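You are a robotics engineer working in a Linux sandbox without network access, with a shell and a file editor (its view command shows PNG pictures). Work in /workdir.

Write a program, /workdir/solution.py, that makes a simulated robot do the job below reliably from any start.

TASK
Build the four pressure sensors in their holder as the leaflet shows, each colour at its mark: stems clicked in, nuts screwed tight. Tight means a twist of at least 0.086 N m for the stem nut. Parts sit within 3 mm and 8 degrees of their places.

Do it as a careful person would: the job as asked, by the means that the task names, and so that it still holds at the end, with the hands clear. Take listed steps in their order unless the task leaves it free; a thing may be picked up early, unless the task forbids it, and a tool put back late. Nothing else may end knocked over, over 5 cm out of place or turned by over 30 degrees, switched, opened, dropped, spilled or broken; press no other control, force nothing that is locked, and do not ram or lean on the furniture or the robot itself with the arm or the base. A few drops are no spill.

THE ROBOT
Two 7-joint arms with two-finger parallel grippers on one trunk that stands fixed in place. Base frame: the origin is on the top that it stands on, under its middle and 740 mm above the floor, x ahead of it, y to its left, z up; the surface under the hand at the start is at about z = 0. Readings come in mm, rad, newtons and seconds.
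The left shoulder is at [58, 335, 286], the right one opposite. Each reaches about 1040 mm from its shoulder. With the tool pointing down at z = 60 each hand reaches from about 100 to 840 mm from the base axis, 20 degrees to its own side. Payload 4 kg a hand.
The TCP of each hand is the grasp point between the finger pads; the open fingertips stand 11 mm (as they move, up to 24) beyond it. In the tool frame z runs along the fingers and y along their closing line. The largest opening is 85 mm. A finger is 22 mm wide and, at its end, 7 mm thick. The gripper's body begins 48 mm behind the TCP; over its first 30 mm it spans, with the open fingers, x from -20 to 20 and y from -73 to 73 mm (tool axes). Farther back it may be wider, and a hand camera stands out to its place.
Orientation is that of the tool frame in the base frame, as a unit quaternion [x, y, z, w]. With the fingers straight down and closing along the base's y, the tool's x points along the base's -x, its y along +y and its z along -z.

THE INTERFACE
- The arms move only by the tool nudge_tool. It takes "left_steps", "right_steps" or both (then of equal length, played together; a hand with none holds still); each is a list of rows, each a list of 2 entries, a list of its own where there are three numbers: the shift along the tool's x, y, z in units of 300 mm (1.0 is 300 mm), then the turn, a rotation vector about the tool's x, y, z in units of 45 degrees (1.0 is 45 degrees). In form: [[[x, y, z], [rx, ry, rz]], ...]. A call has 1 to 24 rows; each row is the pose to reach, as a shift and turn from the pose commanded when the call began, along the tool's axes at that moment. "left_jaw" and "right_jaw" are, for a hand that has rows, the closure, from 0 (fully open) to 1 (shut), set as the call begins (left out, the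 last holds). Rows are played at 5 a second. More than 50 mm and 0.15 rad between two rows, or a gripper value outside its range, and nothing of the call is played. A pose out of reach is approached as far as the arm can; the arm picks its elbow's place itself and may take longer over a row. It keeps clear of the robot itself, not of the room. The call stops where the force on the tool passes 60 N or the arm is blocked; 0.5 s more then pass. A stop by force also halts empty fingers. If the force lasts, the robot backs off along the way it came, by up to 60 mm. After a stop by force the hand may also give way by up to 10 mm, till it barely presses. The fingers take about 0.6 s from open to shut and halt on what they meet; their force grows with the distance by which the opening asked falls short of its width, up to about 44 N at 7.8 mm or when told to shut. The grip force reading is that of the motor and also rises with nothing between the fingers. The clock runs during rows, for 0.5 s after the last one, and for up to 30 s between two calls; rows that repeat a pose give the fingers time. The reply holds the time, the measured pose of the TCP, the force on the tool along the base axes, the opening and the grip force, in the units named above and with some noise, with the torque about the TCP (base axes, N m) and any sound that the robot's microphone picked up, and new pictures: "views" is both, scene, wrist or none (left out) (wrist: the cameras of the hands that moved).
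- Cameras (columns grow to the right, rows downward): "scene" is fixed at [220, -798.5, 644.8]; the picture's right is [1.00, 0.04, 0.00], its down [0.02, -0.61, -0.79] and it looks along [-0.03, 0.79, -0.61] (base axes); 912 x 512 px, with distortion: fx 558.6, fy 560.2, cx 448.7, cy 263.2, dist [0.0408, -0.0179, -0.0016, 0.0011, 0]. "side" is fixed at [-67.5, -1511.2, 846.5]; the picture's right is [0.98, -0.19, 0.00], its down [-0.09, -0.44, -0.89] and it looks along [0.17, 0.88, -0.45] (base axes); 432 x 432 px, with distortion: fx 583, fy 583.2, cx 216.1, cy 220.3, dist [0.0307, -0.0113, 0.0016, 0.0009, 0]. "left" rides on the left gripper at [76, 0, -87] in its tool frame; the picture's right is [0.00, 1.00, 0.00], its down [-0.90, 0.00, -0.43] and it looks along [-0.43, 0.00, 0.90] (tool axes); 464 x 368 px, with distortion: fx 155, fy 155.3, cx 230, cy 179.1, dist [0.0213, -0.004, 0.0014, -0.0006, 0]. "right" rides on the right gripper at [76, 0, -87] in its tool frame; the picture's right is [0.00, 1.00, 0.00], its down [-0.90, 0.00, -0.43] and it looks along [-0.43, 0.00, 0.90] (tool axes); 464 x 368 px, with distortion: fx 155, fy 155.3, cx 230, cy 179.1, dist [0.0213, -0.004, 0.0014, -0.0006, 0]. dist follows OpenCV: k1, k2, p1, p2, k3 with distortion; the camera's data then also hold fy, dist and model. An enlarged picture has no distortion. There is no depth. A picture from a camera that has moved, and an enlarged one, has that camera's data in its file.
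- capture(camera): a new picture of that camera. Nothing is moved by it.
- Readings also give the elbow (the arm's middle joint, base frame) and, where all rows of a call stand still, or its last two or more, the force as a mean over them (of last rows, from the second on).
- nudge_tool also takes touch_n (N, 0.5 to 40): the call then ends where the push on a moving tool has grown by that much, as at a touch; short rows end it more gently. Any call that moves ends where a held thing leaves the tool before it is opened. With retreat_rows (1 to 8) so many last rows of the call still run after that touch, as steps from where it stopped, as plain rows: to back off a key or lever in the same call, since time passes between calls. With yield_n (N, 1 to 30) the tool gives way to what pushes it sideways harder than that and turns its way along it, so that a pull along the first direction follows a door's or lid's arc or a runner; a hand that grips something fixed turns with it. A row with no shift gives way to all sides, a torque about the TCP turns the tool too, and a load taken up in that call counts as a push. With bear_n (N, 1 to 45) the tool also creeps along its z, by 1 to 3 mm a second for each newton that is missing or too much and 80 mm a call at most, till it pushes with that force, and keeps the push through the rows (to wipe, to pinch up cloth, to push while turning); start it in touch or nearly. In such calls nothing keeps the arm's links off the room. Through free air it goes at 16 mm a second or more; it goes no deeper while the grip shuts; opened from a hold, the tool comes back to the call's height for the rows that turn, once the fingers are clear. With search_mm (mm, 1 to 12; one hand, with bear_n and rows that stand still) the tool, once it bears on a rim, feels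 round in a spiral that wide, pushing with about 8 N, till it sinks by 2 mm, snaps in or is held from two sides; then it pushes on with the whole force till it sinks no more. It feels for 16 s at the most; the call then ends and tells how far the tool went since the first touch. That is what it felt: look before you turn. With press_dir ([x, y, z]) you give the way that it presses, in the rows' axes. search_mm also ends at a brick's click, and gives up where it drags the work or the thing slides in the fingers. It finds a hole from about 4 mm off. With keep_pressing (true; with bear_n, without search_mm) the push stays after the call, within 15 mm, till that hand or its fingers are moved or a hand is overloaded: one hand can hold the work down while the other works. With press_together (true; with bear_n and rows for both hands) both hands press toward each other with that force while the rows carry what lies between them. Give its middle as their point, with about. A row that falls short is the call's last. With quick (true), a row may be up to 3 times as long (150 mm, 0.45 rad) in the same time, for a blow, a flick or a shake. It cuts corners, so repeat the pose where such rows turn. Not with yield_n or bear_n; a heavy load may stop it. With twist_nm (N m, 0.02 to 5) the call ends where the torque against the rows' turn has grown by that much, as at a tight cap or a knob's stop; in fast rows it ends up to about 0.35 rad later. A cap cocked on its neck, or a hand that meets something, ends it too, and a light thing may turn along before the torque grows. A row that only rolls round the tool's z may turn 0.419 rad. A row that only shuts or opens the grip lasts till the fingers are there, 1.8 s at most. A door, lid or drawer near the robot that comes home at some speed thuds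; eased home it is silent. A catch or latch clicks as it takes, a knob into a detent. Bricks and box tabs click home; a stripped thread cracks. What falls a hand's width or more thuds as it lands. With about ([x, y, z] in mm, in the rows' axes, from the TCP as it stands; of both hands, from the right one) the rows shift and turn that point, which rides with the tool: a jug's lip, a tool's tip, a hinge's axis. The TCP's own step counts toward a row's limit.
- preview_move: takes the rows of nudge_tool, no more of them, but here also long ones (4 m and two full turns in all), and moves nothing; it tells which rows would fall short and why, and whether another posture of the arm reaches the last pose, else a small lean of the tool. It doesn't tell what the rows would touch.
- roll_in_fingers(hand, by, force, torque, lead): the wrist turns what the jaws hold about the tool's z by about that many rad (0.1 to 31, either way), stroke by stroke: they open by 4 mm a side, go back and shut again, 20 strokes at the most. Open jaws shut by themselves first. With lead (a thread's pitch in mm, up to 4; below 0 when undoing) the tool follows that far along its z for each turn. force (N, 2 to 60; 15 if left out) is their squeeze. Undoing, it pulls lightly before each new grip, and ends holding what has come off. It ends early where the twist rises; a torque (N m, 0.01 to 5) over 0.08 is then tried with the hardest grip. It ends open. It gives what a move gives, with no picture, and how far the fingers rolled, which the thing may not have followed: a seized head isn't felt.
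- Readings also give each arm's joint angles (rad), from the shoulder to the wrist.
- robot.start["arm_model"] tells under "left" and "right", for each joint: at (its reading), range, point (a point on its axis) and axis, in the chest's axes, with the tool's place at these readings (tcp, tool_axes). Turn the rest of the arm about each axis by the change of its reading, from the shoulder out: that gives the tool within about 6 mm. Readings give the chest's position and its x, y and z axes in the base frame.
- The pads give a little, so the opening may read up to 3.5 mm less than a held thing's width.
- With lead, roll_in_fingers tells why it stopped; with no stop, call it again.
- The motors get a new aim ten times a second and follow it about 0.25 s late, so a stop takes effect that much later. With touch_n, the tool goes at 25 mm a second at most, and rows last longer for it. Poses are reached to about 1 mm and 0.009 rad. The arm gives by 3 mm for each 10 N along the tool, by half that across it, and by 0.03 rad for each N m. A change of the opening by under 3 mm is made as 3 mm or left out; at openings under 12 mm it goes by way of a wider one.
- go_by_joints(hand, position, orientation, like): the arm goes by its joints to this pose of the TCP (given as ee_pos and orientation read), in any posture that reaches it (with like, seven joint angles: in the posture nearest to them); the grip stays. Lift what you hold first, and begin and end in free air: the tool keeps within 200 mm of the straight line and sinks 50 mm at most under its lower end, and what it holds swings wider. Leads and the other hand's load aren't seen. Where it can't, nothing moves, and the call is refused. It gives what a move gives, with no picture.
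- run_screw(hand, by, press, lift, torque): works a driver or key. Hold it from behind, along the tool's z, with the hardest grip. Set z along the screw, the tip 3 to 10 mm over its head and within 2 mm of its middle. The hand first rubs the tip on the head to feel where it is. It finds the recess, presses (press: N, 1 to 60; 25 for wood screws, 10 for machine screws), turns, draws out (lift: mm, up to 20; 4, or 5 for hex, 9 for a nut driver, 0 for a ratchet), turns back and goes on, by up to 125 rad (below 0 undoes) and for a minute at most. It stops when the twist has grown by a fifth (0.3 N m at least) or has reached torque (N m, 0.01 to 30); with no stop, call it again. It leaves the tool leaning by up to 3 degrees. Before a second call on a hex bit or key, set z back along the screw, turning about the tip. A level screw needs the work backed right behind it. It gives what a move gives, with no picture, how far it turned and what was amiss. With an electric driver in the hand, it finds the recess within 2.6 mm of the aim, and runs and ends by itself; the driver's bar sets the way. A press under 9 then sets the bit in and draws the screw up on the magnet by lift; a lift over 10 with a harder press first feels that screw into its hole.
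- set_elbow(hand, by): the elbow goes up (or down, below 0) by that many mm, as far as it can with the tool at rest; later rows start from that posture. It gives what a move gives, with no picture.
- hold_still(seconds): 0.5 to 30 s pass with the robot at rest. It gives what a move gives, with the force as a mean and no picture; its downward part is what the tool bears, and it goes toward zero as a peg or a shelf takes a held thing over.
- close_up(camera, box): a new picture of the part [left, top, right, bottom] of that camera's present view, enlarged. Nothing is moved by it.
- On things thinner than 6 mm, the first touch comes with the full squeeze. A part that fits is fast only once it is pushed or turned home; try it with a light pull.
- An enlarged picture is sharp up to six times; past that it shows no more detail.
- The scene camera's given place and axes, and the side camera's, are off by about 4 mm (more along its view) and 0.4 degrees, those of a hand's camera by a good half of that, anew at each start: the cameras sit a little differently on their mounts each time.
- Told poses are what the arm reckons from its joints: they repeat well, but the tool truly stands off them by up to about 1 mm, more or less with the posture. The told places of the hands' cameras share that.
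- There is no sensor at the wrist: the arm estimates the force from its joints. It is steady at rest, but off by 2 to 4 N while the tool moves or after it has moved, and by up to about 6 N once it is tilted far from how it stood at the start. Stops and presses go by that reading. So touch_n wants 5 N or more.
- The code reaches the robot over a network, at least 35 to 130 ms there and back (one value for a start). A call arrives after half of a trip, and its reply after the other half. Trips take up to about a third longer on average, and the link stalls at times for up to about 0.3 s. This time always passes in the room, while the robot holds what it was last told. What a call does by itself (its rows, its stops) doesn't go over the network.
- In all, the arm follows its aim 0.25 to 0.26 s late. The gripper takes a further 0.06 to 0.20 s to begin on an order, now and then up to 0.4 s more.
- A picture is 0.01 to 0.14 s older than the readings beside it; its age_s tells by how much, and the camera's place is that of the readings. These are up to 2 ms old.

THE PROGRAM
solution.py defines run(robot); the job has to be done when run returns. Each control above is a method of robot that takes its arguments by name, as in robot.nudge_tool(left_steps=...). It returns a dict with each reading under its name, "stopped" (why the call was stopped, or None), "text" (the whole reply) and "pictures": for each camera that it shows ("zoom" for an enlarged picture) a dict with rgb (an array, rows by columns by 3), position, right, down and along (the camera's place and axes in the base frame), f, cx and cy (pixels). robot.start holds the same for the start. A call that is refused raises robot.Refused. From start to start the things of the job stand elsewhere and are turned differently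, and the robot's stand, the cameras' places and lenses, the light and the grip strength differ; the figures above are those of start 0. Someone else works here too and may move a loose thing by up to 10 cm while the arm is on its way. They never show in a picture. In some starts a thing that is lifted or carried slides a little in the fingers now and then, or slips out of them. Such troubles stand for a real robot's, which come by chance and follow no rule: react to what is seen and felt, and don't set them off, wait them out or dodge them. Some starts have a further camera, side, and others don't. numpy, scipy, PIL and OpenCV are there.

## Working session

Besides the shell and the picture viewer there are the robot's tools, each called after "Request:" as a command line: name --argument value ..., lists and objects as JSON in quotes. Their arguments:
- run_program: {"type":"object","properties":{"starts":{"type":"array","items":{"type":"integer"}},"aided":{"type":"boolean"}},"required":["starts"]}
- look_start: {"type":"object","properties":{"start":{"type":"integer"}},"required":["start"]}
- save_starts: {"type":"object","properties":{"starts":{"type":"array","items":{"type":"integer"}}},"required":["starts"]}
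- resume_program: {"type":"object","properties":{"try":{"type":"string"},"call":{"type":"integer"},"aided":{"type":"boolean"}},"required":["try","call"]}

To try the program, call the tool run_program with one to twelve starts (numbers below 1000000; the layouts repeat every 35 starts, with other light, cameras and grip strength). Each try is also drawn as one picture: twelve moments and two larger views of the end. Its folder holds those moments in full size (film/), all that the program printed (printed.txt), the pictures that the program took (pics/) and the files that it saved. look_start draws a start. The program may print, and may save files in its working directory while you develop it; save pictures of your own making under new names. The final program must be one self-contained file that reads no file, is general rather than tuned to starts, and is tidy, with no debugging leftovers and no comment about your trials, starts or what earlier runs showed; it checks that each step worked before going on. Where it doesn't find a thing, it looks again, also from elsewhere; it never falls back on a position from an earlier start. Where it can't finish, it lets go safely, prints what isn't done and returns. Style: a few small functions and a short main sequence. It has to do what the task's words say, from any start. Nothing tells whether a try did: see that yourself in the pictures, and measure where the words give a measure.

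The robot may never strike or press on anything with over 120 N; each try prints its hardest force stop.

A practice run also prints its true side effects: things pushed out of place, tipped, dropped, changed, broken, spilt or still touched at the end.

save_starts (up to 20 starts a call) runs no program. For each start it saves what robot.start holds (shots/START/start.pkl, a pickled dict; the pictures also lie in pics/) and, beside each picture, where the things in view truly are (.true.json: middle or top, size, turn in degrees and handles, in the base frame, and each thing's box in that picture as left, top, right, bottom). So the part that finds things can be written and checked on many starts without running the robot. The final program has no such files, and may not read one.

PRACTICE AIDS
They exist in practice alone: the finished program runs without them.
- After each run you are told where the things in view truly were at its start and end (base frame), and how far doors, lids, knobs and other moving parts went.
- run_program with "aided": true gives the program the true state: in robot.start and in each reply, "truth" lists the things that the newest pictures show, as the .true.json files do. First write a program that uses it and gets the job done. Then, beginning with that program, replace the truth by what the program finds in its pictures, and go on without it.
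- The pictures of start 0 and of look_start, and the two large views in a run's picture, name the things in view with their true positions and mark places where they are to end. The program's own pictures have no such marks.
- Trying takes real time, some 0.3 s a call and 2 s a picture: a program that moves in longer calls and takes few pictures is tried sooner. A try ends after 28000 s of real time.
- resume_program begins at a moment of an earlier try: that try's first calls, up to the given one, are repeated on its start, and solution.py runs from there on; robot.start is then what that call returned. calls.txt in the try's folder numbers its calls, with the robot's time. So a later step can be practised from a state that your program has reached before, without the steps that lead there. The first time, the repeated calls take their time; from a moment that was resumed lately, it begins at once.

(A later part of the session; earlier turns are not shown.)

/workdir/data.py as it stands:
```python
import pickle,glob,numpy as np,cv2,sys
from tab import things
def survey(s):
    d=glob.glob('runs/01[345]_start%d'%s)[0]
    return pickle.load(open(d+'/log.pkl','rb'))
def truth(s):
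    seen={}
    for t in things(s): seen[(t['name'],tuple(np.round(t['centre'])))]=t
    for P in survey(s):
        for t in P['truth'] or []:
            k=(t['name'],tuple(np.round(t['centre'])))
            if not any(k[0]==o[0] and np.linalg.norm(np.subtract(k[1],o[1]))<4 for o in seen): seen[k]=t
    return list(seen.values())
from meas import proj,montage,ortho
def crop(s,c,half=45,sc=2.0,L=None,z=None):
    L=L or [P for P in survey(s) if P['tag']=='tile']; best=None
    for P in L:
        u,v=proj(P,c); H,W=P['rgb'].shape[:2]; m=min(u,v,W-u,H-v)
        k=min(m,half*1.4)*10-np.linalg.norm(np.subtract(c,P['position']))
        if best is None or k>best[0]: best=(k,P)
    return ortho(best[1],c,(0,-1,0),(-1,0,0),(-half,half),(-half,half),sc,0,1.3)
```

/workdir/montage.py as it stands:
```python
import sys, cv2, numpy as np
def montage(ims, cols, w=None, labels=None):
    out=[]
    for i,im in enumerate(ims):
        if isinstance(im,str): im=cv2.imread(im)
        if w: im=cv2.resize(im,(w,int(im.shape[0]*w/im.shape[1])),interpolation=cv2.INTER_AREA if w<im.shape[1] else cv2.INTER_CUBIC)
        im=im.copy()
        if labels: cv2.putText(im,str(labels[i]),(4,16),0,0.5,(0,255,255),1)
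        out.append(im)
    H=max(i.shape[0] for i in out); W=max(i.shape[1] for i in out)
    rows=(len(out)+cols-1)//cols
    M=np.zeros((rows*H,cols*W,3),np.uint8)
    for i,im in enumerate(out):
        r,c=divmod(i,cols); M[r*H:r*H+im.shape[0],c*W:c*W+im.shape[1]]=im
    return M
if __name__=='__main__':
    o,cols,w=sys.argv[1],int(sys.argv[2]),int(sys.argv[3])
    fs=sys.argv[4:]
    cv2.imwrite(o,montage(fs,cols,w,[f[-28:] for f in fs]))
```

```bash
cd /workdir && cat src/f_*.py
```

```text
# ---------------------------------------------------------------- looking

HIGH, CLOSE = 350, 120      # heights of the TCP for a survey and for a close look
TILES = [(left, top, left + 132, top + 105) for left in (108, 224) for top in (0, 89)]


def viewpoints(target, height):
    """Tool poses at that height in which the camera has the target straight ahead, clear of the fingers."""
    leans = np.vstack([turn(X, span(-30, 30, 15) * DEG), turn(Y, np.array([-30, -15, 15, 30]) * DEG)])
    poses = shifted((spins(ROUND)[:, None] @ DOWN @ frame(leans)).reshape(-1, 4, 4), target) @ frame(origin=-76 * X)
    return shifted(poses, poses[:, :3, 2] * ((height - poses[:, 2, 3]) / poses[:, 2, 2])[:, None])


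def prepare(cell):
    """Takes the hands out of each other's way and finds how their cameras sit."""
    for arm in cell.arms:
        arm.move(raised(arm.aim, HIGH - arm.aim[2, 3]))
        arm.move(*arm.crossing(arm.aim, arm.parking, straight=False), arm.parking)
        views = [arm.picture(carried(arm.pose, face), 9) for face, _ in pad_faces(arm.opening).prints]
        arm.correction = calibrate(views, arm.pose, arm.opening)


def scan(cell, spot, facing):
    """A wide picture of the table round a spot, and four enlarged ones."""
    options = viewpoints(spot * [1, 1, 0], HIGH)[:, None]
    arm, _ = cell.go_to_best(options, options[:, 0, :3, 0] @ facing,
                             lambda arm, index: arm.crowding(options[index], arm.opening, cell.others()))
    return arm.close_up((0, 0, *arm.lens.rgb.shape[1::-1])), [arm.close_up(box) for box in TILES]


def meet_holder(cell):
    """Finds the holder and lists the parts that its marks ask for."""
    for spot in grid([380, 600], [-50, 250, -350], [0]):
        tiles = scan(cell, spot, X)[1]
        cell.holder.pose = find_holder(tiles)
        if cell.holder.pose is not None:
            break
    else:
        raise Trouble("the holder is not to be seen")
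    for colour, x in zip(find_marks(tiles, cell.holder), POCKETS):
        cell.marks.append(Thing(MARK, cell.holder.pose @ frame(origin=(x, MARK_ROW, 7.3)), colour))
        cell.parts.append(Part(SENSOR, None, colour, f"{colour} sensor", cell.holder,
                               frame(turn(UP, 90 * DEG), (x, 0, SENSOR.seat))))
    for shape, sensor in list(product((STEM, GROMMET, NUT), cell.parts)):
        cell.parts.append(Part(shape, None, "dark" if shape is GROMMET else sensor.colour, f"{sensor.name}'s {shape.name}",
                               sensor, raised(frame(), shape.seat - SENSOR.seat), cell.parts[-len(POCKETS)]))


def survey(cell, spots, facing, least):
    """Looks over the spots for all things whose places are not known."""
    wide, tiles = zip(*[scan(cell, spot, facing) for spot in spots])
    tiles = sum(tiles, [])
    if cell.leaflet.pose is None:
        cell.leaflet.pose = find_leaflet(wide, cell.holder)
    for thing, views in (cell.bar, tiles), (cell.carton, wide):
        if thing.pose is None:
            thing.pose = find_wooden(views, thing.shape, cell.others())
    for part in sorted(cell.parts, key=lambda part: -part.shape.radius):
        if part.pose is None:
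            score, pose = find_part(tiles, part, cell.others(), cell.decoys)
            part.pose = pose if score > least else None


def survey_table(cell, swing=0.0):
    spots = np.array([(x, y, 0) for x in (-310, 10, 330) for y in (-170, 50)])
    survey(cell, carried(cell.holder.pose, spots), turn(UP, swing) @ cell.holder.pose[:3, 1], 0.35)


def inspect(cell, part):
    """Measures a part and its neighbours in two close views; tells whether it is there."""
    spot, others = np.minimum(part.middle, [np.inf, np.inf, 25]), cell.others(part)
    options = viewpoints(spot, CLOSE)[:, None] @ frame(origin=[-38 * Y, 38 * Y])
    around = spot + ring(part.shape.radius, 0, 6)

    def penalty(arm, index):
        eyes = (options[index] @ arm.lens.pose)[:, :3, 3]
        return arm.crowding(options[index], arm.opening, others) + 4 * np.mean([hidden(eye, around, others) for eye in eyes])

    arm, index = cell.go_to_best(options, abs(options[:, 0, :3, 1] @ part.pose[:3, 2]), penalty)
    views = [arm.picture(spot[None], 65)]
    arm.move(options[index, 1])
    views.append(arm.picture(spot[None], 65))
    for other in cell.holder, cell.bar, *cell.parts:
        if other in others and other.distance(spot[None])[0] < 55:
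            track(views, other, cell.others(other))
    score, pose = find_part(views, part, others, area=spot[:2, None] + [-50, 50])
    if score < 0.45:
        cell.decoys = [*cell.decoys[-5:], part.at(part.pose)]
    part.pose = None if score < 0.45 else settle(views, part.at(pose), others)
    return part.pose is not None


def locate(cell, part):
    """Finds a loose part: where it was last seen, else round there, else anywhere on the table."""
    if part.pose is not None:
        spot = part.middle
        if inspect(cell, part):
            return
        survey(cell, [spot], cell.holder.pose[:3, 1], 0.5)
    if part.pose is None or not inspect(cell, part):
        survey_table(cell, next(cell.swings))
        if part.pose is None or not inspect(cell, part):
            raise Trouble("it is not to be seen")


# ---------------------------------------------------------------- picking and placing

APPROACH = 38               # height over a grip from which the hand takes its last look
NUDGES = [(0, 0), (0, 0), (1.7, 0), (-1.7, 0), (3.4, 0), (-3.4, 0), (0, 1.5), (0, -1.5)]


def transfers(cell, part, pose, goals, extras=0):
    """The grips on a part at that pose, their widths, and what each costs if the part is to go to one of the goals."""
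    tools, widths, drawbacks = grasps(part.shape)
    grips, others = spins(part.shape.sides)[:, None] @ tools, cell.others(part)
    picks = pose @ grips
    tips = picks[..., 2, 3] + fingertip(widths) * picks[..., 2, 2] - 11 * abs(picks[..., 2, 0])
    spin, kind = np.nonzero((picks[..., 2, 2] < -0.37) & (abs(picks[..., 2, 1]) < 0.25) & (tips > 0))
    kinds, rank = np.unique(kind, return_inverse=True)
    picks, places = picks[spin, kind], goals @ tools[kinds, None]
    ends = {arm: extras + arm.effort(places) for arm in cell.arms}

    @lru_cache(None)
    def end_penalty(arm, k):
        total, _ = cheapest(ends[arm][k], lambda goal: arm.crowding(places[k, goal], widths[kinds[k]] + SPREAD, others))
        return total - ends[arm][k].min()

    def penalty(arm, index):
        crowding = 2 * arm.crowding(picks[index], widths[kind[index]] + 4, others)
        return crowding if np.isinf(crowding) else crowding + end_penalty(arm, rank[index])

    costs = drawbacks[kind] + [ends[arm].min(1)[rank] for arm in cell.arms]
    return grips[spin, kind], widths[kind], (np.stack([raised(picks, APPROACH), picks], 1), costs, penalty)


def destinations(cell, part):
    """First the poses in which a part is seated; then poses on a free spot, with the cost of seating it from each."""
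    seats = part.goal @ spins(2 if part.shape is SENSOR else ROUND)
    yield True, seats, 0
    spots = grid(span(100, 700, 20), span(-400, 400, 20), [0])
    room = np.min([thing.distance(spots + 5 * UP) - 15 * thing.shape.berth
                   for thing in cell.others(part) if thing.shape is not TABLE], 0)
    effort = sum(arm.effort(frame(arm.parking[:3, :3], spots + 25 * UP)).clip(0, 3) for arm in cell.arms)
    spot = spots[np.argmax(room.clip(None, 70) - 10 * effort - norm(spots - part.middle, axis=1) / 30 - 5 * cell.outside(spots))]
    spares = np.vstack([shifted(spins(12) @ rest, spot) for rest in part.shape.rests])
    yield False, spares, np.minimum([cell.best(*transfers(cell, part, spare, seats)[2])[0] for spare in spares], 20)


def reach_for(cell, part):
    """Takes a hand over the part, for the grip that best suits both ends of its way; gives arm, grip and width."""
    for seated, goals, extras in destinations(cell, part):
        grips, widths, choice = transfers(cell, part, part.pose, goals, extras)
        with suppress(NoWay):
            arm, index = cell.go_to_best(*choice, limit=9 + 5 * part.attempts if seated else np.inf)
            room = arm.clearance(raised(part.pose @ grips[index], 6), widths[index] + 4, cell.others(part))
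            arm.grip(widths[index] + np.clip(room + 2, 4, 12))
            return arm, grips[index], widths[index]
    raise Trouble("no hand can get at it")


def pick(cell, part):
    arm, grip, width = reach_for(cell, part)
    if track([arm.picture(part.corners, 10)], part, cell.others(part)) < 0.25:
        raise Trouble("it is no longer there")
    tool = part.pose @ grip
    arm.move(shifted(tool, APPROACH * (UP - tool[2, 1] * tool[:3, 1])))
    if arm.lower(tool) < 2.5:
        if cell.readings["stopped"]:
            arm.move(raised(arm.aim, 1))
        arm.grip(width - 2.3 if part.shape is GROMMET else 0)
        if -3.5 < arm.opening - width < 1.5:
            arm.part, arm.hold = part, shifted(inv(grip), local(arm.pose, tool[:3, 3]) * [1, 0, 1])
            return arm
        arm.grip(max(width, arm.opening) + 5)
    arm.shunned.append(tool)
    raise Trouble("the fingers did not get hold of it")


def carry(cell, arm, may_seat=True):
    """Takes the held part over its seat, or else over a free spot; gives the pose to lower it to, and which it is."""
    part, others = arm.part, cell.others(arm.part)
    for seated, goals, extras in islice(destinations(cell, part), not may_seat, None):
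        places = goals @ inv(arm.hold)
        options = np.stack([raised(places, 20 + seated * (part.shape.mouth - part.shape.seat)), places], 1)
        with suppress(NoWay):
            _, index = cell.go_to_best(options, extras,
                                       lambda arm, index: arm.crowding(raised(places[index], 4), arm.opening + SPREAD, others))
            return goals[index], seated
    raise Trouble("there is no way to put it down")


def put_down(arm, goal):
    arm.lower(raised(goal @ inv(arm.hold), -3))
    arm.release()


def insert(cell, arm, goal, nudge):
    """Looks at the held part and its seat, and lowers it in, a little aside by the nudge; lets go if it goes in."""
    part, depth = arm.part, arm.part.shape.mouth - arm.part.shape.seat
    seat = inv(part.base.pose) @ goal
    view = arm.picture(np.vstack([part.corners, ring(30, 20) + goal[:3, 3] * [1, 1, 0]]), 45 if part.shape is SENSOR else 6)
    track([view], part.base, cell.others(part.base))
    arm.hold = inv(arm.pose) @ track_held(view, part, arm.pose)
    across = unit(arm.pose[:3, 1] * [1, 1, 0])
    tool = shifted(part.base.pose @ seat @ inv(arm.hold), nudge[0] * np.cross(across, UP) + nudge[1] * across)
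    if angle_between(tool, arm.aim) < 4 * DEG:
        arm.move(raised(tool, depth + 5))
        if arm.lower(raised(tool, -3)) < 0.55 * depth:
            arm.release()
            part.pose, part.placed = part.goal, True
        else:
            arm.move(raised(arm.aim, 20))


def fetch(cell, part):
    locate(cell, part)
    arm = pick(cell, part)
    try:
        for nudge in NUDGES:
            goal, seated = carry(cell, arm)
            insert(cell, arm, goal, nudge) if seated else put_down(arm, goal)
            if not arm.part:
                return
        raise Trouble("it does not go in")
    finally:
        if arm.part:
            put_down(arm, carry(cell, arm, may_seat=False)[0])


# ---------------------------------------------------------------- pressing and screwing

TORQUE = 0.14               # N m, well over the 0.086 asked for
FREE_TURNS = 5.4            # of the thread's six
PITCH = 1.0


def stand_over(cell, part, tips, opening, sweep=0.0):
    """Takes a hand upright over a placed part, with room to roll; gives it and its pose with the tips at that height."""
    sensor = part if part.shape is SENSOR else part.base
    others = [thing for thing in cell.others(sensor) if norm((thing.middle - sensor.middle)[:2]) > 8]
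    rolls = frame(turn(UP, span(0, sweep, 20 * DEG)))
    poses = raised(spins(ROUND)[:, None] @ DOWN @ rolls, tips + fingertip(opening) - SENSOR.seat)
    lows, lift = sensor.pose @ poses, 85 - tips
    arm, index = cell.go_to_best(np.hstack([raised(lows[:, :1], lift), lows]), 0,
                                 lambda arm, index: arm.crowding(lows[index], opening, others))
    arm.grip(opening)
    if track([arm.picture(sensor.corners, 8)], sensor, cell.others(sensor)) < 0.25:
        raise Trouble("its sensor is not to be seen")
    arm.move(raised(sensor.pose @ poses[index, 0], 12 if part is sensor else lift - 8))
    return arm, sensor.pose @ poses[index, 0]


def press(cell, part):
    """Feels with the fingertips that the part's top is as low as it should be, and presses it home if need be."""
    opening, forces = {SENSOR: (0, [12]), STEM: (0, [22, 40]), GROMMET: (13.5, [15, 30]), NUT: (10.5, [])}[part.shape]
    arm, tool = stand_over(cell, part, part.shape.seat + part.shape.height, opening)
    arm.lower(raised(tool, -5))
    for force in forces:
        if arm.pose[2, 3] - tool[2, 3] > (-2.5 if part.shape is STEM and not cell.snapped else 2):
            arm.lower(raised(tool, -18), force)
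    excess = arm.pose[2, 3] - tool[2, 3]
    arm.move(raised(arm.aim, 25))
    if abs(excess) > 2.5:
        part.placed = False
        raise Trouble(f"its top is {excess:.0f} mm off its height")
    if part.shape is STEM and not cell.snapped:
        raise Trouble("it has not clicked")


def screw(cell, part):
    """Runs the nut down its thread in long strokes, then tightens it to the torque."""
    sweep = 240 * DEG
    arm, tool = stand_over(cell, part, NUT.seat + 11, 25, sweep)
    if arm.lower(tool) > 3:
        raise Trouble("the fingers did not get round it")
    for _ in range(int(FREE_TURNS * 2 * np.pi / sweep)):
        arm.grip(12)
        if arm.opening < 13:
            arm.grip(25)
            part.placed = False
            raise Trouble("it is not on its stem")
        arm.roll(sweep, PITCH * sweep / (2 * np.pi))
        arm.grip(25)
        arm.roll(-sweep, -PITCH * sweep / (2 * np.pi))
    arm.roll(sweep / 2, 4)
    if not any(arm.call("roll_in_fingers", hand=arm.side, by=2 * np.pi, lead=PITCH, torque=TORQUE) for _ in range(8)):
        raise Trouble("it does not get tight")


# ---------------------------------------------------------------- the job

def build_in(cell, part):
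    """One attempt at a part; one that is only put down for a better grip stays to be done."""
    if not part.placed:
        cell.snapped = False
        fetch(cell, part)
    if part.placed:
        if part.shape is NUT:
            screw(cell, part)
        press(cell, part)
        part.done = True


def build_step(cell, parts):
    for part in parts * 8:
        try:
            if not part.done and (part.after is None or part.after.done):
                build_in(cell, part)
        except Trouble as trouble:
            print(f"{part.name}: {trouble}")
        part.attempts += 1


def run(robot):
    cell = Cell(robot)
    try:
        prepare(cell)
        meet_holder(cell)
        survey_table(cell)
        for shape in SENSOR, STEM, GROMMET, NUT:
            build_step(cell, [part for part in cell.parts if part.shape is shape])
        for arm in cell.arms:
            arm.park()
    except (Trouble, robot.Refused) as trouble:
        print(f"stopped: {trouble}")
    print("not done:", ", ".join(part.name for part in cell.parts if not part.done) or "nothing")
```

```bash
cd /workdir && cat dev/wrap.py mk lg ed.py rl.py; cat t_plan.py; ls runs | tail -12
```

```text
# ================================================================ DEV WRAPPER
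import pickle as _pk, time as _tm, os as _os, traceback as _tb
np.set_printoptions(precision=1, suppress=True, linewidth=200)
_S = dict(n=0, depth=0, truth=[], cell=None, t=0.0, fn=[], tt={})
_NAMES = {'sensor': 'wheel sensor', 'stem': 'sensor stem', 'grommet': 'rubber grommet', 'nut': 'stem nut'}
_SH = {x.name: x for x in (SENSOR, STEM, NUT, GROMMET, HOLDER, BAR, CARTON, LEAFLET, MARK, TABLE, TRUNK, COLUMN)}
def _p(*a): print('%4d %6.1f ' % (_S['n'], _S['t']) + '  ' * _S['depth'] + ' '.join(map(str, a)), flush=True, file=_S['f'])
def _err(th):
    if th.pose is None: return 'None'
    s = '%s ax%s' % (th.middle, np.array2string(th.pose[:3, 0 if th.shape.sides <= 2 else 2], precision=2))
    c = [t for t in _S['truth'] if t['name'] == _NAMES.get(th.shape.name)]
    if c: s += ' ERR%s' % min((th.middle - t['centre'] for t in c), key=norm)
    return s
def _r(v):
    if isinstance(v, Thing): return (getattr(v, 'name', '') or v.shape.name)
    if isinstance(v, Arm): return v.side
    if isinstance(v, (float, np.floating)): return '%.2f' % v
    if isinstance(v, np.ndarray): return str(v[:3, 3]) if v.shape == (4, 4) else '<>' if v.size > 4 else str(v)
    if isinstance(v, tuple): return ','.join(map(_r, v))
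    if isinstance(v, (int, str, bool, np.bool_, np.integer)): return str(v)
    return ''
def _dump(cell): return [(t.shape.name, None if t.pose is None else t.pose.copy(), t.colour, getattr(t, 'name', '')) for t in cell.others()]
class _Robot:
    def __init__(s, r): s.r, s.start, s.Refused = r, r.start, r.Refused; s.log = open('log.pkl', 'wb')
    def __getattr__(s, name):
        def f(**k):
            _S['n'] += 1
            try: r = getattr(s.r, name)(**k)
            except s.r.Refused as e: _p('REFUSED', name, e); raise
            _S['t'] = r.get('time_s', _S['t']); c = _S['cell']
            if r.get('truth') and r.get('pictures'): _S['truth'] = r['truth']
            h = k.get('hand') or k.get('camera') or ('left' if 'left_steps' in k else 'right')
            if name == 'close_up':
                a = c.arms[h == 'right'] if h in ('left', 'right') else c.arms[0]
                _pk.dump(dict(n=_S['n'], fn=list(_S['fn']), hand=h, pic={x: y for x, y in r['pictures']['zoom'].items() if x != 'rgb'}, corr=a.correction, tool=a.pose, opening=a.opening, things=_dump(c), truth=r.get('truth'), held=a.part and a.part.name), s.log); s.log.flush()
            elif name == 'preview_move':
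                if 'fall short' in r['text']: _p('. preview', r['text'][:260].replace('\n', ' '))
            elif name != 'capture':
                o = {x: round(y, 2) if isinstance(y, float) else y for x, y in k.items() if not x.endswith('steps') and x not in ('hand', 'press_dir')}
                extra = [l[:230] for l in r['text'].split('\n') if l.strip() and not l.startswith(('time_s', 'left_', 'right_', 'chest', 'truth', 'left joints', 'right joints', 'stops so far'))]
                _p('.', name[:5], h[0], len(k.get(h + '_steps', [])), o or '', np.array(r[h + '_ee_pos']), 'F', np.array(r[h + '_contact_force']), 'Tz %.2f o%.1f g%.0f' % (r[h + '_torque'][2], r[h + '_opening'], r[h + '_grip_force']), ' | '.join(extra))
            return r
        return f
def _trace(name):
    g = globals()[name]
    def f(*a, **k):
        th = next((x for x in a if isinstance(x, Thing)), None); quiet = name in ('track', 'track_held', 'find_part', 'settle')
        if name == 'build_in':
            c = a[0]; _pk.dump(dict(things=[(x.pose) for x in (c.holder, c.leaflet, c.bar, c.carton)], marks=[(m.pose, m.colour) for m in c.marks], corr=[x.correction for x in c.arms],
                parts=[{x: (y.name if isinstance(y, Shape) else ('#', (c.parts + [c.holder]).index(y)) if isinstance(y, Thing) else y) for x, y in vars(p).items()} for p in c.parts]), open('state_%d.pkl' % _S['n'], 'wb'))
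        if not quiet: _p('>', name, _r(th))
        _S['depth'] += 1; _S['fn'].append(name + ':' + _r(th)); t0 = _tm.process_time()
        try: out = g(*a, **k)
        except Trouble as e:
            if not hasattr(e, 'seen'): _p('TROUBLE', e); e.seen = 1; _S['troubles'] = _S.get('troubles', 0) + 1
            if _S['troubles'] > globals().get('_MAXT', 12) and name == 'build_in': raise SystemError('dev stop')
            raise
        finally: _S['depth'] -= 1; _S['fn'].pop(); dt = _tm.process_time() - t0; _S['tt'][name] = _S['tt'].get(name, 0) + dt
        if name in ('track_held', 'settle'): th = th.at(out)
        if name == 'find_part': th = th.at(out[1])
        if quiet or out is not None: _p('<', name, _r(th), _r(out), _err(th) if th and quiet else '', 'cpu%.1f' % dt if dt > 1 else '')
        if name in ('reach_for', 'carry', 'stand_over'):
            arm = next((x for x in a if isinstance(x, Arm)), None) or out[0]; _p('  tilt %.0f' % (np.arccos(-arm.pose[2, 2].clip(-1, 1)) / DEG), 'q', np.array2string(np.array(arm.cell.readings[arm.side + '_joint angles']), precision=2))
        return out
    globals()[name] = f
for _n in 'prepare meet_holder survey inspect reach_for pick carry put_down insert stand_over press screw build_in track track_held find_part settle'.split() + globals().get('_MORE', []):
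    if _n in globals(): _trace(_n)
_run, _init = run, Cell.__init__
def _cinit(s, r): _S['cell'] = s; _init(s, r)
Cell.__init__ = _cinit
def run(robot):
    global prepare, meet_holder, survey_table
    _S['f'] = open('log.txt', 'w')
    if robot.start['time_s'] > 1:
        st = _pk.load(open(open('/workdir/tmp/resume.txt').read().strip(), 'rb')); keep = survey_table
        def prepare(c):
            for x, p in zip((c.holder, c.leaflet, c.bar, c.carton), st['things']): x.pose = p
            c.marks += [Thing(MARK, *m) for m in st['marks']]
            for a, k in zip(c.arms, st['corr']): a.correction = k
            c.parts += [Part(SENSOR) for _ in st['parts']]
            for p, d in zip(c.parts, st['parts']):
                for x, y in d.items(): setattr(p, x, _SH[y] if x == 'shape' else (c.parts + [c.holder])[y[1]] if isinstance(y, tuple) and y[0] == '#' else y)
        def meet_holder(c): pass
        def survey_table(c):
            global survey_table
            survey_table = keep
    t0 = _tm.time()
    try: _run(_Robot(robot))
    except Exception: _p('CRASH', _tb.format_exc()); print('CRASH', _tb.format_exc()[-200:])
    print('calls %d sim %.0f real %.0f cpu %.0f' % (_S['n'], _S['t'], _tm.time() - t0, _tm.process_time()), {k: round(v) for k, v in _S['tt'].items() if v > 15})
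#!/bin/bash
cd /workdir
if [ "$1" = final ]; then cat src/*.py > solution.py; else cat src/*.py dev/wrap.py $1 > solution.py; fi
python3 -c "import solution" && wc -l solution.py
#!/bin/bash
# lg run from to
awk -v a=$2 -v b=$3 '$1>=a && $1<=b' runs/$1/log.txt | sed -e 's/stopped in row \([0-9]*\) ([a-z]* hand): the force on the tool changed.*/TOUCH\1/; s/; the commanded.*//; s/  */ /g; s/\[ /[/g' | cut -c1-${4:-150}
import glob
def sub(old,new,n=1):
    hits=[p for p in glob.glob('/workdir/src/*.py') if old in open(p).read()]
    assert len(hits)==1 and open(hits[0]).read().count(old)==n,(old[:70],hits,[open(h).read().count(old) for h in hits])
    s=open(hits[0]).read(); open(hits[0],'w').write(s.replace(old,new))
def redef(name,new,indent=''):
    "replace a whole def/class (new='' deletes it)"
    import re
    pat=re.compile(r'^%s(?:def|class) %s[(:].*?(?=^ {0,%d}\S|\Z)'%(indent,name,len(indent)),re.S|re.M)
    hits=[p for p in glob.glob('/workdir/src/*.py') if pat.search(open(p).read())]; assert len(hits)==1,(name,hits)
    s=open(hits[0]).read(); assert len(pat.findall(s))==1,name; m=pat.search(s); tail=m.group(0)[len(m.group(0).rstrip('\n')):]
    open(hits[0],'w').write(s[:m.start()]+(new.strip('\n')+tail if new else '')+s[m.end():])
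def meth(name,new): redef(name,new,'    ')
from lib import *
import glob,os,json
SH={x.name:x for x in (SENSOR,STEM,NUT,GROMMET,HOLDER,BAR,CARTON,LEAFLET,MARK,TABLE,TRUNK,COLUMN)}
def recs(run):
    f=open('runs/%s/log.pkl'%run,'rb'); out={}
    while True:
        try: r=pickle.load(f)
        except EOFError: break
        r['run']=run; out[r['n']]=r
    fs=sorted(glob.glob('runs/%s/pics/*_zoom.png'%run),key=lambda p:int(os.path.basename(p).split('_')[0]))
    for r,p in zip(out.values(),fs): r['file']=p
    return out
def view(r,corr=None):
    rgb=cv2.imdecode(r['png'],1) if 'png' in r else cv2.imread(r['file'])[...,::-1]
    return View(dict(r['pic'],rgb=rgb),r['corr'] if corr is None else corr,[Thing(gripper(round(r['opening']))[0],r['tool'])])
def things(r): return [Part(SH[s],p,c,n) for s,p,c,n in r['things']]
def named(r,name): return next(t for t in things(r) if (t.name or t.shape.name)==name)
def err(r,t):
    c=[x for x in r['truth'] or [] if x['name']==NAMES.get(t.shape.name)]
    return min((t.middle-x['centre'] for x in c),key=norm) if c else np.full(3,np.nan)
import os; os.environ['OMP_NUM_THREADS']=os.environ['OPENBLAS_NUM_THREADS']='1'
from fake import *
from multiprocessing import Pool
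verbose='v' in sys.argv; stems='s' in sys.argv
def job(n):
    c=make(n); out=[]; t00=time.time(); ns=0
    for sh in (SENSOR,STEM) if stems else (SENSOR,STEM,GROMMET,NUT):
      for p in [p for p in c.parts if p.shape is sh and p.pose is not None]*3:
        if stems and sh is SENSOR: p.pose=p.goal; p.done=True
        if p.done or getattr(p,'fails',0)>1: continue
        t0=time.time(); stage='reach'
        try:
            at=p.middle
            arm,g,w=reach_for(c,p); tool=p.pose@g; cl=arm.clearance(raised(tool,6),w+4,c.others(p)); e1=arm.effort(tool)
            arm.move(tool); arm.grip(w); arm.part,arm.hold=p,inv(g); stage='carry'; k=len(c.robot.trace)
            goal,seated=carry(c,arm); top=max((T@arm.hold)[2,3] for T in c.robot.trace[k:]); arm.move(goal@g); e2=arm.effort(arm.pose); t2=np.arccos(-arm.pose[2,2].clip(-1,1))/DEG; arm.release()
            msg='  %s %s %s w%.0f tilt %.0f/%.0f eff %.1f/%.1f clr %.1f top %.0f %s'%(p.name,at.round(),arm.side,w,np.arccos(-tool[2,2].clip(-1,1))/DEG,t2,e1,e2,cl,top,'' if seated else 'STAGED')
            if seated:
                p.placed=p.done=True; stage='over'
                arm,tool=stand_over(c,p,*((48,25,240*DEG) if sh is NUT else (sh.seat+sh.height,0))); arm.move(tool)
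            else: ns+=1; p.st=getattr(p,'st',0)+1
            if verbose or (not seated and p.st>1) or cl<2.5 or e1+e2>6 or top>200 or time.time()-t0>15: out.append(msg+' %.1fs'%(time.time()-t0))
        except Trouble as e:
            out.append('  FAIL %s %s %s %s %.1fs'%(p.name,at.round(),stage,e,time.time()-t0)); p.fails=getattr(p,'fails',0)+1
            for a in c.arms: a.part=None
        p.attempts+=1
    if out: print(n,"staged",ns,'%.0fs'%(time.time()-t00),*['\n'+o for o in out],flush=True)
import lib
lib.track=lambda *a,**k:1; Arm.picture=lambda *a:None
Pool(2).map(job,eval(sys.argv[1]),1)
015_start31
015_start32
015_start33
015_start34
016_start1
016_start10
016_start26
016_start5
017_start1
017_start10
017_start26
017_start5
```

View /workdir/start0/pics/000_scene.png

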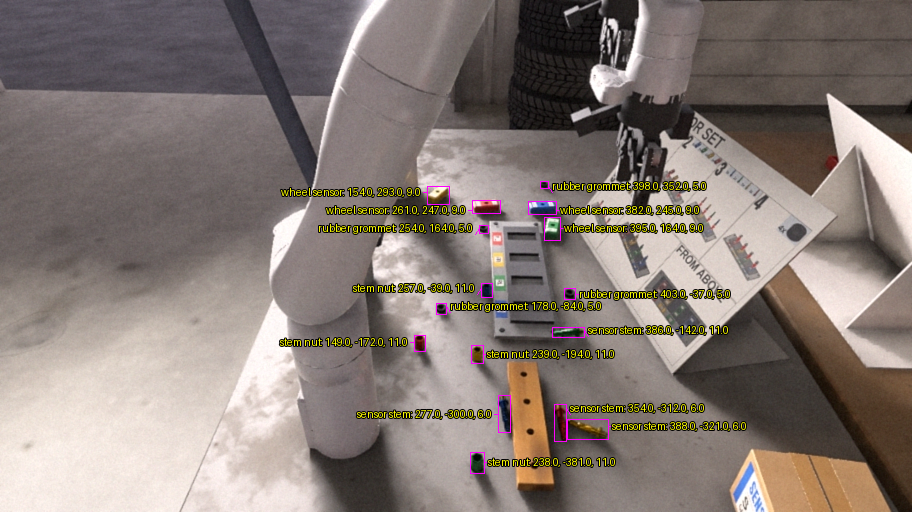

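```bash
cd /workdir && wc -l runs/017_*/log.txt && ./lg 017_start5 50 150 170 | head -150
```

```text
  1184 runs/017_start1/log.txt
  1554 runs/017_start10/log.txt
  1590 runs/017_start26/log.txt
  1349 runs/017_start5/log.txt
  5677 total
 55 56.5 . nudge r 8 [414.8 59.8 349.7] F [-2.2 -0.1 -1.5] Tz 0.04 o85.1 g0 
 62 62.2 . nudge r 24 [495.1 -303.9 391.5] F [-1.9 0.2 0. ] Tz -0.03 o85.1 g0 
 63 63.7 . nudge r 5 [501.9 -334.9 395.6] F [-1.1 -0.8 -1.6] Tz -0.02 o85.1 g0 
 64 65.2 . set_e r 0 {'by': 300} [502.1 -335. 395.7] F [-1. -1.3 -2. ] Tz 0.05 o85.1 g0 right hand out of reach, approached as far as the arm can: row 1
 66 70.4 . nudge l 23 [333.1 -138.2 350.2] F [-1.5 -0.4 -1. ] Tz -0.05 o85.1 g0 
 67 72.5 . set_e l 0 {'by': 300} [332.8 -138.2 350.3] F [-0.3 0.2 0. ] Tz 0.02 o85.1 g0 left hand out of reach, approached as far as the arm can: row 1
 74 76.4 . nudge l 15 [319.4 -229.6 350.8] F [-1.1 1.8 -0.9] Tz -0.07 o85.1 g0 
 79 76.4 < find_part red sensor 0.78,[315.2 319.6 0. ] [315.2 319.6 8.5] ax[0.86 0.51 0. ] ERR[0.2 -1.4 -0.5] 
 79 76.4 < find_part yellow sensor 0.82,[231.3 418. 0. ] [231.3 418. 8.5] ax[0.82 0.57 0. ] ERR[-0.7 -1. -0.5] 
 79 76.4 < find_part green sensor 0.87,[429. 326.7 0. ] [429. 326.7 8.5] ax[0.54 0.84 0. ] ERR[1. -0.3 -0.5] 
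 79 76.4 < find_part blue sensor 0.89,[318. 495.1 0. ] [318. 495.1 8.5] ax[0.62 0.79 0. ] ERR[-0. 0.1 -0.5] 
 79 76.4 < find_part red sensor's stem 0.77,[390.7 -243.8 9.2] [407. -265.1 6.4] ax[0.61 -0.79 -0.1 ] ERR[1. -1.1 0.4] 
 79 76.4 < find_part yellow sensor's stem 0.81,[461.9 -297.1 9.2] [436.4 -305.5 6.4] ax[-0.94 -0.31 -0.1 ] ERR[1.4 -0.5 0.4] 
 79 76.4 < find_part green sensor's stem 0.85,[452.1 -122.5 9.2] [449.6 -149.3 6.4] ax[-0.09 -0.99 -0.1 ] ERR[0.6 -0.3 0.4] 
 79 76.4 < find_part blue sensor's stem 0.96,[362.8 -204.6 7. ] [362.8 -204.6 34. ] ax[0. 0. 1.] ERR[0.8 -0.6 -0. ] 
 79 76.4 < find_part red sensor's nut 0.97,[177.7 -102.2 0. ] [177.7 -102.2 10.5] ax[0. 0. 1.] ERR[-0.3 -0.2 -0.5] 
 79 76.4 < find_part yellow sensor's nut 0.80,[230.8 -193.2 0. ] [230.8 -193.2 10.5] ax[0. 0. 1.] ERR[0.8 -1.2 -0.5] 
 79 76.4 < find_part green sensor's nut 0.88,[219.7 -263.7 0. ] [219.7 -263.7 10.5] ax[0. 0. 1.] ERR[0.7 -0.7 -0.5] 
 79 76.4 < find_part blue sensor's nut 0.95,[222.9 -56.1 0. ] [222.9 -56.1 10.5] ax[0. 0. 1.] ERR[0.9 -1.1 -0.5] 
 79 76.4 < find_part red sensor's grommet 0.91,[248.9 16.7 0. ] [248.9 16.7 4.5] ax[0. 0. 1.] ERR[0.9 -0.3 -0.5] 
 79 76.4 < find_part yellow sensor's grommet 0.79,[427.9 -217.7 0. ] [427.9 -217.7 4.5] ax[0. 0. 1.] ERR[0.9 0.3 -0.5] 
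 79 76.4 < find_part green sensor's grommet 0.78,[296.4 71.8 0. ] [296.4 71.8 4.5] ax[0. 0. 1.] ERR[0.4 0.8 -0.5] 
 79 76.4 < find_part blue sensor's grommet 0.67,[184.6 -112.9 0. ] [184.6 -112.9 4.5] ax[0. 0. 1.] ERR[-63.4 -129.9 -0.5] cpu1.3
 79 76.4 > build_in red sensor
 79 76.4 > inspect red sensor
 81 91.2 . nudge l 24 [471.9 250.3 388.7] F [-0.5 -1.8 -1.7] Tz -0.03 o85.1 g0 
 82 93.1 . nudge l 7 [497.4 333.5 394.9] F [-0.1 -1.7 -1.2] Tz -0.13 o85.1 g0 
 83 94.0 . set_e l 0 {'by': 300} [497.4 333.5 395. ] F [-0.1 -1.7 -1.2] Tz -0.12 o85.1 g0 left hand out of reach, approached as far as the arm can: row 1
 85 98.8 . nudge r 21 [259.5 256. 118.9] F [-1. -0.1 -1.5] Tz -0.09 o85.1 g0 
 87 100.2 . nudge r 4 [333. 236. 118.8] F [-2.1 0.5 0. ] Tz 0.01 o85.1 g0 
 88 100.2 < find_part red sensor 0.79,[315.2 320.5 0. ] [315.2 320.5 8.5] ax[0.86 0.51 0. ] ERR[0.2 -0.5 -0.5] 
 88 100.2 < settle red sensor [315.2 320.5 0. ] [315.2 320.5 8.5] ax[0.86 0.51 0. ] ERR[0.2 -0.5 -0.5] 
 88 100.2 < inspect red sensor True 
 88 100.2 > pick red sensor
 88 100.2 > reach_for red sensor
 90 103.6 . nudge r 10 [316. 320.7 68.4] F [-2.1 -1.1 -2.1] Tz -0.07 o85.1 g0 
 91 105.2 . nudge r 3 {'right_jaw': 0.55} [316. 320.7 68.5] F [-2.2 -1. -2.1] Tz -0.07 o38.3 g0 
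 91 105.2 < reach_for red sensor right,[0. 0. 31.4],26 
 91 105.2 tilt 0 q [1.2 1.2 0.01 0.57 -0.02 1.38 -0.66]
 92 105.2 < track red sensor 0.87 [314.9 320.8 8.5] ax[0.86 0.51 0. ] ERR[-0.1 -0.2 -0.5] 
 93 106.4 . nudge r 3 [316. 320.7 68.5] F [-2.1 -1. -2.1] Tz -0.07 o38.3 g0 
 94 111.3 . nudge r 22 {'touch_n': 6} [315.2 320.5 30.2] F [-0.5 -0.7 -1.4] Tz 0.00 o38.3 g0 
 95 112.9 . nudge r 3 {'right_jaw': 1.0} [315.1 320.5 30.3] F [-0.6 -1. -0.6] Tz 0.00 o25.9 g40 
 95 112.9 < pick red sensor right 
 95 112.9 > carry 
 97 115.5 . nudge r 10 [380.2 174.9 64.4] F [-2.5 -1.9 -0.3] Tz -0.02 o25.9 g41 
 97 115.5 < carry [379.8 175.4 8. ],True 
 97 115.5 tilt 0 q [1.06 0.92 0.1 1.22 -0.09 1.02 -0.95]
 97 115.5 > insert 
 98 115.5 < track holder 0.22 [370.9 70.4 7.5] ax[0. -1. 0.] 
 98 115.5 < track_held red sensor [380.4 174.8 34.9] [380.4 174.9 43.4] ax[1. -0. 0.01] ERR[-0.6 -0.1 0.4] 
 99 116.8 . nudge r 3 [380.2 175. 48.3] F [-0.7 -1.3 -2.4] Tz 0.01 o25.9 g41 
 100 118.9 . nudge r 9 {'touch_n': 6} [379.7 174.8 39.2] F [-0.2 -1.6 0.3] Tz -0.03 o25.9 g40 TOUCH8
 101 120.1 . nudge r 3 [380.2 174.6 58.8] F [-0.4 -0.8 -0.6] Tz -0.06 o25.9 g41 
 101 120.1 > carry 
 103 121.7 . nudge r 5 [380. 175.2 64.4] F [-1.8 -0.9 -2.6] Tz 0.07 o25.9 g41 
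 103 121.7 < carry [379.8 175.4 8. ],True 
 103 121.7 tilt 0 q [1.05 0.91 0.1 1.23 -0.1 1.01 -0.94]
 103 121.7 > insert 
 104 121.7 < track holder 0.22 [370.9 70.4 7.5] ax[0. -1. 0.] 
 104 121.7 < track_held red sensor [380.5 175.4 34.9] [380.4 175.4 43.4] ax[1. -0. 0.01] ERR[0.4 0.4 0.4] 
 105 122.9 . nudge r 3 [379.7 175.6 49.4] F [-0.4 -1. -0.7] Tz -0.03 o25.9 g41 
 106 125.2 . nudge r 9 {'touch_n': 6} [380.2 175.5 39. ] F [-1.3 -1.8 0.4] Tz 0.12 o25.9 g41 TOUCH9
 107 126.4 . nudge r 3 [380.3 175.6 58.9] F [-1.3 -1.9 -0.7] Tz -0.10 o25.9 g41 
 107 126.4 > carry 
 109 128.0 . nudge r 5 [379.6 175.3 64.4] F [-1.2 -1.4 0.2] Tz 0.24 o25.9 g42 
 109 128.0 < carry [379.8 175.4 8. ],True 
 109 128.0 tilt 1 q [1.05 0.92 0.1 1.22 -0.1 1.02 -0.94]
 109 128.0 > insert 
 110 128.0 < track holder 0.22 [370.9 70.4 7.5] ax[0. -1. 0.] 
 110 128.0 < track_held red sensor [379.9 175.4 34.9] [379.9 175.4 43.4] ax[1. -0. 0.] ERR[-0.1 0.4 0.4] 
 111 129.2 . nudge r 3 [377.5 175.5 49.6] F [-2.6 -1.6 0.5] Tz -0.07 o25.9 g40 
 112 131.7 . nudge r 9 {'touch_n': 6} [379.3 175.1 38.9] F [-2.1 -0.7 0.8] Tz -0.01 o25.9 g40 TOUCH9
 113 132.8 . nudge r 3 [379.1 175. 59.2] F [-1.7 0.8 -0.2] Tz -0.06 o25.9 g40 
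 113 132.8 > carry 
 115 134.4 . nudge r 5 [379.6 175.2 64.5] F [-2.2 1.2 0.5] Tz 0.14 o25.9 g40 
 115 134.4 < carry [379.8 175.4 8. ],True 
 115 134.4 tilt 1 q [1.04 0.92 0.09 1.22 -0.1 1.02 -0.94]
 115 134.4 > insert 
 116 134.4 < track holder 0.21 [370.9 70.4 7.5] ax[0. -1. 0.] 
 116 134.4 < track_held red sensor [379.6 175.2 35.2] [379.6 175.2 43.7] ax[1. -0. -0.] ERR[-0.4 0.2 0.7] 
 117 135.7 . nudge r 3 [381.7 175.7 49.2] F [-1.9 -0.4 -0.8] Tz 0.04 o25.9 g41 
 118 137.6 . nudge r 9 {'touch_n': 6} [380.7 175.8 43.8] F [-2.1 -0.5 -1.8] Tz -0.03 o25.9 g41 TOUCH6
 119 138.7 . nudge r 3 [381.4 176.1 64.2] F [-1.6 -2.1 -1.7] Tz 0.05 o25.9 g40 
 119 138.7 > carry 
 121 140.3 . nudge r 5 [380.3 175.2 64.1] F [-2.1 -0.5 -1.5] Tz -0.01 o25.9 g41 
 121 140.3 < carry [379.8 175.4 8. ],True 
 121 140.3 tilt 1 q [1.04 0.92 0.09 1.21 -0.1 1.02 -0.94]
 121 140.3 > insert 
 122 140.3 < track holder 0.21 [370.9 70.4 7.5] ax[0. -1. 0.] 
 122 140.3 < track_held red sensor [380.5 175.3 35.1] [380.5 175.3 43.6] ax[1. -0. -0.] ERR[-0.5 0.3 0.6] 
 123 141.6 . nudge r 3 [376.6 174.8 48.5] F [-0.3 -1.4 0.8] Tz -0.04 o25.9 g41 
 124 143.4 . nudge r 9 {'touch_n': 6} [377.1 175.1 44.7] F [0. -0.4 1.2] Tz 0.13 o25.9 g41 TOUCH6
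 125 144.5 . nudge r 3 [376.7 175. 65.1] F [-0.3 1.1 -0.1] Tz 0.06 o25.9 g41 
 125 144.5 > carry 
 127 146.1 . nudge r 5 [379.5 175. 64.2] F [-0.5 -1.2 -1.1] Tz -0.05 o25.9 g40 
 127 146.1 < carry [379.8 175.4 8. ],True 
 127 146.1 tilt 1 q [1.04 0.92 0.09 1.22 -0.1 1.02 -0.93]
 127 146.1 > insert 
 128 146.1 < track holder 0.22 [370.9 70.4 7.5] ax[0. -1. 0.] 
 128 146.1 < track_held red sensor [379.5 175.3 35. ] [379.5 175.3 43.5] ax[1. 0.01 -0. ] ERR[-0.5 0.3 1.5] 
 129 147.4 . nudge r 3 [383.3 175.4 48.8] F [-0.9 -1.2 -0.9] Tz 0.08 o25.9 g40 
 130 149.2 . nudge r 9 {'touch_n': 6} [383.2 175.5 45.4] F [-1.5 -0.9 -0.6] Tz -0.03 o25.9 g41 TOUCH6
 131 150.4 . nudge r 3 [383.3 174.9 65.2] F [-2.5 0. -2.4] Tz -0.15 o25.9 g41 
 131 150.4 > carry 
 133 152.0 . nudge r 5 [379.5 175. 63.6] F [-1.7 -2.4 -0.2] Tz 0.10 o25.9 g40 
 133 152.0 < carry [379.8 175.4 8. ],True 
 133 152.0 tilt 1 q [1.04 0.92 0.09 1.21 -0.1 1.03 -0.94]
 133 152.0 > insert 
 134 152.0 < track holder 0.21 [370.9 70.4 7.5] ax[0. -1. 0.] 
 134 152.0 < track_held red sensor [379.1 175. 34.6] [379.1 175. 43.1] ax[1. -0. -0.] ERR[0.1 -0. 1.1] 
 135 153.2 . nudge r 3 [379.5 174.1 48.9] F [-0.1 -1. -1.8] Tz 0.10 o25.9 g40 
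 136 155.6 . nudge r 9 {'touch_n': 6} [379.8 174.2 39.2] F [-0.1 -0.7 -0.5] Tz -0.04 o25.9 g40 TOUCH9
 137 156.7 . nudge r 3 [379.4 174.4 58.8] F [-1.9 -1.3 -0.8] Tz -0.04 o25.9 g41 
 137 156.7 > carry 
 139 158.3 . nudge r 5 [380. 175.2 64. ] F [-0.6 0.1 0.3] Tz 0.00 o25.9 g41 
 139 158.3 < carry [379.8 175.4 8. ],True 
 139 158.3 tilt 1 q [1.04 0.92 0.09 1.21 -0.1 1.02 -0.93]
 139 158.3 > insert 
 140 158.3 < track holder 0.22 [370.9 70.4 7.5] ax[0. -1. 0.] 
 140 158.3 < track_held red sensor [379.7 175.2 35. ] [379.8 175.2 43.5] ax[1. 0. -0.] ERR[-0.2 0.2 1.5] 
 141 159.6 . nudge r 3 [379.6 176.8 48.8] F [0.4 -0.2 -1.3] Tz -0.15 o25.9 g40 
 142 161.2 . nudge r 9 {'touch_n': 6} [380.6 176.3 44.5] F [-0.6 -0.6 -0.1] Tz -0.04 o25.9 g41 TOUCH5
 143 162.3 . nudge r 3 [379.8 177.1 64.4] F [-1.2 -1.3 -1.4] Tz 0.05 o25.9 g41 
 143 162.3 > carry 
 145 169.9 . nudge r 24 [323.4 307.3 69.2] F [-0.7 -1.9 0.1] Tz 0.05 o25.9 g41 
 146 171.5 . nudge r 5 [319.3 317.8 48.2] F [-2. -2.4 -0.6] Tz -0.13 o25.9 g41 
 147 173.3 . set_e r 0 {'by': 300} [319.1 317.9 48.7] F [-0.6 -1.1 -0.6] Tz 0.04 o25.9 g41 right hand out of reach, approached as far as the arm can: row 1
 147 173.3 < carry [319.7 317.1 0. ],False cpu2.2
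 147 173.3 tilt 1 q [1.19 1.2 -0.03 0.62 0.04 1.31 1.94]
 147 173.3 > put_down 
 148 176.4 . nudge r 13 {'touch_n': 6} [319.6 317.9 30.4] F [-0.7 -1.1 3.7] Tz 0.06 o25.9 g40 
 149 178.4 . nudge r 3 {'right_jaw': 0.57} [319.7 317.6 30.4] F [0.2 -0.5 -1.5] Tz 0.08 o36.7 g0 
 149 178.4 TROUBLE it does not go in
 149 178.4 > build_in yellow sensor
 149 178.4 > inspect yellow sensor
```

```bash
cd /workdir && cat lib.py fake.py t_all.py | head -170; nproc; free -g | head -2
```

```text
import glob as _g
for _f in sorted(_g.glob('/workdir/src/*.py')): exec(compile(open(_f).read(),_f,'exec'))
import pickle,time,sys
from data import survey as survey_log,truth
from montage import montage
np.set_printoptions(precision=2,suppress=True,linewidth=170)
def draw(view,things,sc=2,others=(),at=None,half=None):
    im=cv2.resize(np.uint8(view.rgb[...,::-1]),None,fx=sc,fy=sc,interpolation=cv2.INTER_CUBIC)
    for t in things:
        if t is None or t.pose is None: continue
        for look,p,o,seen in view.outline(t,[x for x in others if x is not t]):
            for (u,v),k in zip(view.pixels(p),seen):
                if abs(u)<5000 and abs(v)<5000: cv2.circle(im,(int(((u+.5)*sc-.5)*16),int(((v+.5)*sc-.5)*16)),16,(255,255,0) if k else (255,0,255),-1,cv2.LINE_AA,4)
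    if at is not None:
        u,v=view.pixels(np.array(at,float)); im=cv2.getRectSubPix(im,(2*half,2*half),(float(u*sc),float(v*sc)))
    return im
def load_views(s):
    L=survey_log(s); corr={}
    for h in ('left','right'):
        corr[h]=pickle.load(open('tmp/padcorr.pkl','rb'))[2*s+(h=='right')]
    V={k:[View(P,corr[P['hand']],[Thing(gripper(85)[0],frame(P['R'],P['p']))]) for P in L if P['tag']==k] for k in('wide','tile')}
    return V['wide'],V['tile'],corr
NAMES={'sensor':'wheel sensor','stem':'sensor stem','grommet':'rubber grommet','nut':'stem nut'}
def scene(s):
    S={x.name:x for x in (SENSOR,STEM,NUT,GROMMET,HOLDER,BAR,CARTON,LEAFLET,MARK)}
    return [Thing(S[n],p,c) for n,p,c in pickle.load(open('tmp/scene%d.pkl'%s,'rb'))]
Thing.__repr__=Part.__repr__=lambda s:getattr(s,'name','') or s.colour+' '+s.shape.name
Shape.__repr__=lambda s:s.name
# offline stand-in for the robot: ideal kinematics, no pictures
from lib import *
class Fake:
    class Refused(Exception): pass
    def __init__(s,n):
        s.start=pickle.load(open('shots/%d/start.pkl'%n,'rb')); s.r=dict(s.start); s.rows=0; s.cell=None; s.trace=[]
    def capture(s,camera): return s.start
    def preview_move(s,**k): return {'text':'ok'}
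    def nudge_tool(s,**k):
        s.r=dict(s.r,text='',stopped=None)
        for i,h in enumerate(('left','right')):
            if h+'_steps' not in k: continue
            st=np.array(k[h+'_steps']); assert len(st)<=24; s.rows+=len(st)
            T=frame(Rot.from_quat(s.r[h+'_orientation']).as_matrix(),s.r[h+'_ee_pos'])
            P=T@frame(Rot.from_rotvec(st[:,1]*45*DEG).as_matrix(),st[:,0]*300); A=np.vstack([T[None],P]); s.trace+=list(P)
            assert gap_between(A[1:],A[:-1]).max()<50 and angle_between(A[1:],A[:-1]).max()<0.15,(gap_between(A[1:],A[:-1]).max(),angle_between(A[1:],A[:-1]).max())
            L=s.cell.arms[i].links
            s.r[h+'_ee_pos']=list(P[-1,:3,3]); s.r[h+'_orientation']=list(Rot.from_matrix(P[-1,:3,:3]).as_quat()); s.r[h+"_elbow"]=L.forward(L.postures(P[-1]))[0]; s.r[h+'_joint angles']=[0]*6+[L.roll_sign*L.postures(P[-1])[-1]]
            if h+'_jaw' in k: s.r[h+'_opening']=85*(1-k[h+'_jaw'])
        return s.r
def make(n):
    f=Fake(n); c=f.cell=Cell(f); T=scene(n)
    for t in T:
        for x in (c.holder,c.leaflet,c.bar,c.carton):
            if x.shape is t.shape: x.pose=t.pose
    c.marks=[t for t in T if t.shape is MARK]
    for m,x in zip(c.marks,POCKETS): c.parts.append(Part(SENSOR,None,m.colour,m.colour+' sensor',c.holder,frame(turn(UP,90*DEG),(x,0,8))))
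    for sh,se in list(product((STEM,GROMMET,NUT),c.parts)): c.parts.append(Part(sh,None,'dark' if sh is GROMMET else se.colour,se.colour+' '+sh.name,se,raised(frame(),sh.seat-8)))
    for p in c.parts:
        t=next((t for t in T if t.shape is p.shape and t.colour==p.colour),None)
        if t: p.pose=t.pose; T.remove(t)
    for a in c.arms: a.move(raised(a.pose,350-a.pose[2,3])); a.move(*a.crossing(a.aim,a.parking,False),a.parking)
    return c
import os; os.environ['OMP_NUM_THREADS']=os.environ['OPENBLAS_NUM_THREADS']='1'
from lib import *
cv2.setNumThreads(1)
from multiprocessing import Pool
def job(s):
    t0=time.time(); W,T,corr=load_views(s)
    h=Thing(HOLDER,find_holder(T)); l=Thing(LEAFLET,find_leaflet(W,h)); b=Thing(BAR,find_wooden(T,BAR,[l])); c=find_wooden(W,CARTON,[l,b]); c=None if c is None else Thing(CARTON,c); t1=time.time()
    f=lambda t,V,p=2:'-' if t is None else '%.2f'%likeness(V if p>2 else best_views(V,carried(t.pose,t.shape.corners)),t,probe=p)
    out='%d H%s %.0f L%s B%s C%s'%(s,f(h,T),np.arctan2(h.pose[1,0],h.pose[0,0])/DEG,f(l,W,6),f(b,T),f(c,W,6))
    known=[t for t in (h,l,b,c) if t]+[Thing(MARK,h.pose@frame(origin=(x,MARK_ROW,7.3)),k) for k,x in zip(find_marks(T,h),POCKETS)]; TR=truth(s); rows=[]
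    for shape in (SENSOR,STEM,NUT,GROMMET):
        for col in COLOURS:
            p=Thing(shape,None,col if shape is not GROMMET else 'dark')
            sc,pose=find_part(T,p,FIXTURES+known)
            if pose is None: out+=' MISS '+str(p); continue
            p.pose=pose; V=best_views(T,p.middle)
            p=fit(V,p,LEVEL,known); sc2=likeness(V,p,known,2); known.append(p)
            e=min((p.middle-t['centre'] for t in TR if t['name']==NAMES[shape.name]),key=norm)
            rows.append((shape.name,sc,sc2,*e))
            if norm(e[:2])>5 or abs(e[2])>4 or sc<0.62: out+=' [%s %.2f %.2f %s tz%.1f]'%(p,sc,sc2,e.round(0),p.pose[2,2])
    pickle.dump([(t.shape.name,t.pose,t.colour) for t in known],open('tmp/scene%d.pkl'%s,'wb'))
    print(out,'%.0f+%.0fs'%(t1-t0,time.time()-t1),flush=True); return rows
R=sum(Pool(2).map(job,eval(sys.argv[1]),1),[])
for n in NAMES:
    A=np.array([r[1:] for r in R if r[0]==n]); A=A[norm(A[:,2:],axis=1)<8]; print(n,len(A),'min',A[:,:2].min(0),'mean',A.mean(0),'std',A.std(0))
2
               total        used        free      shared  buff/cache   available
Mem:               3           0           3           0           0           3
```

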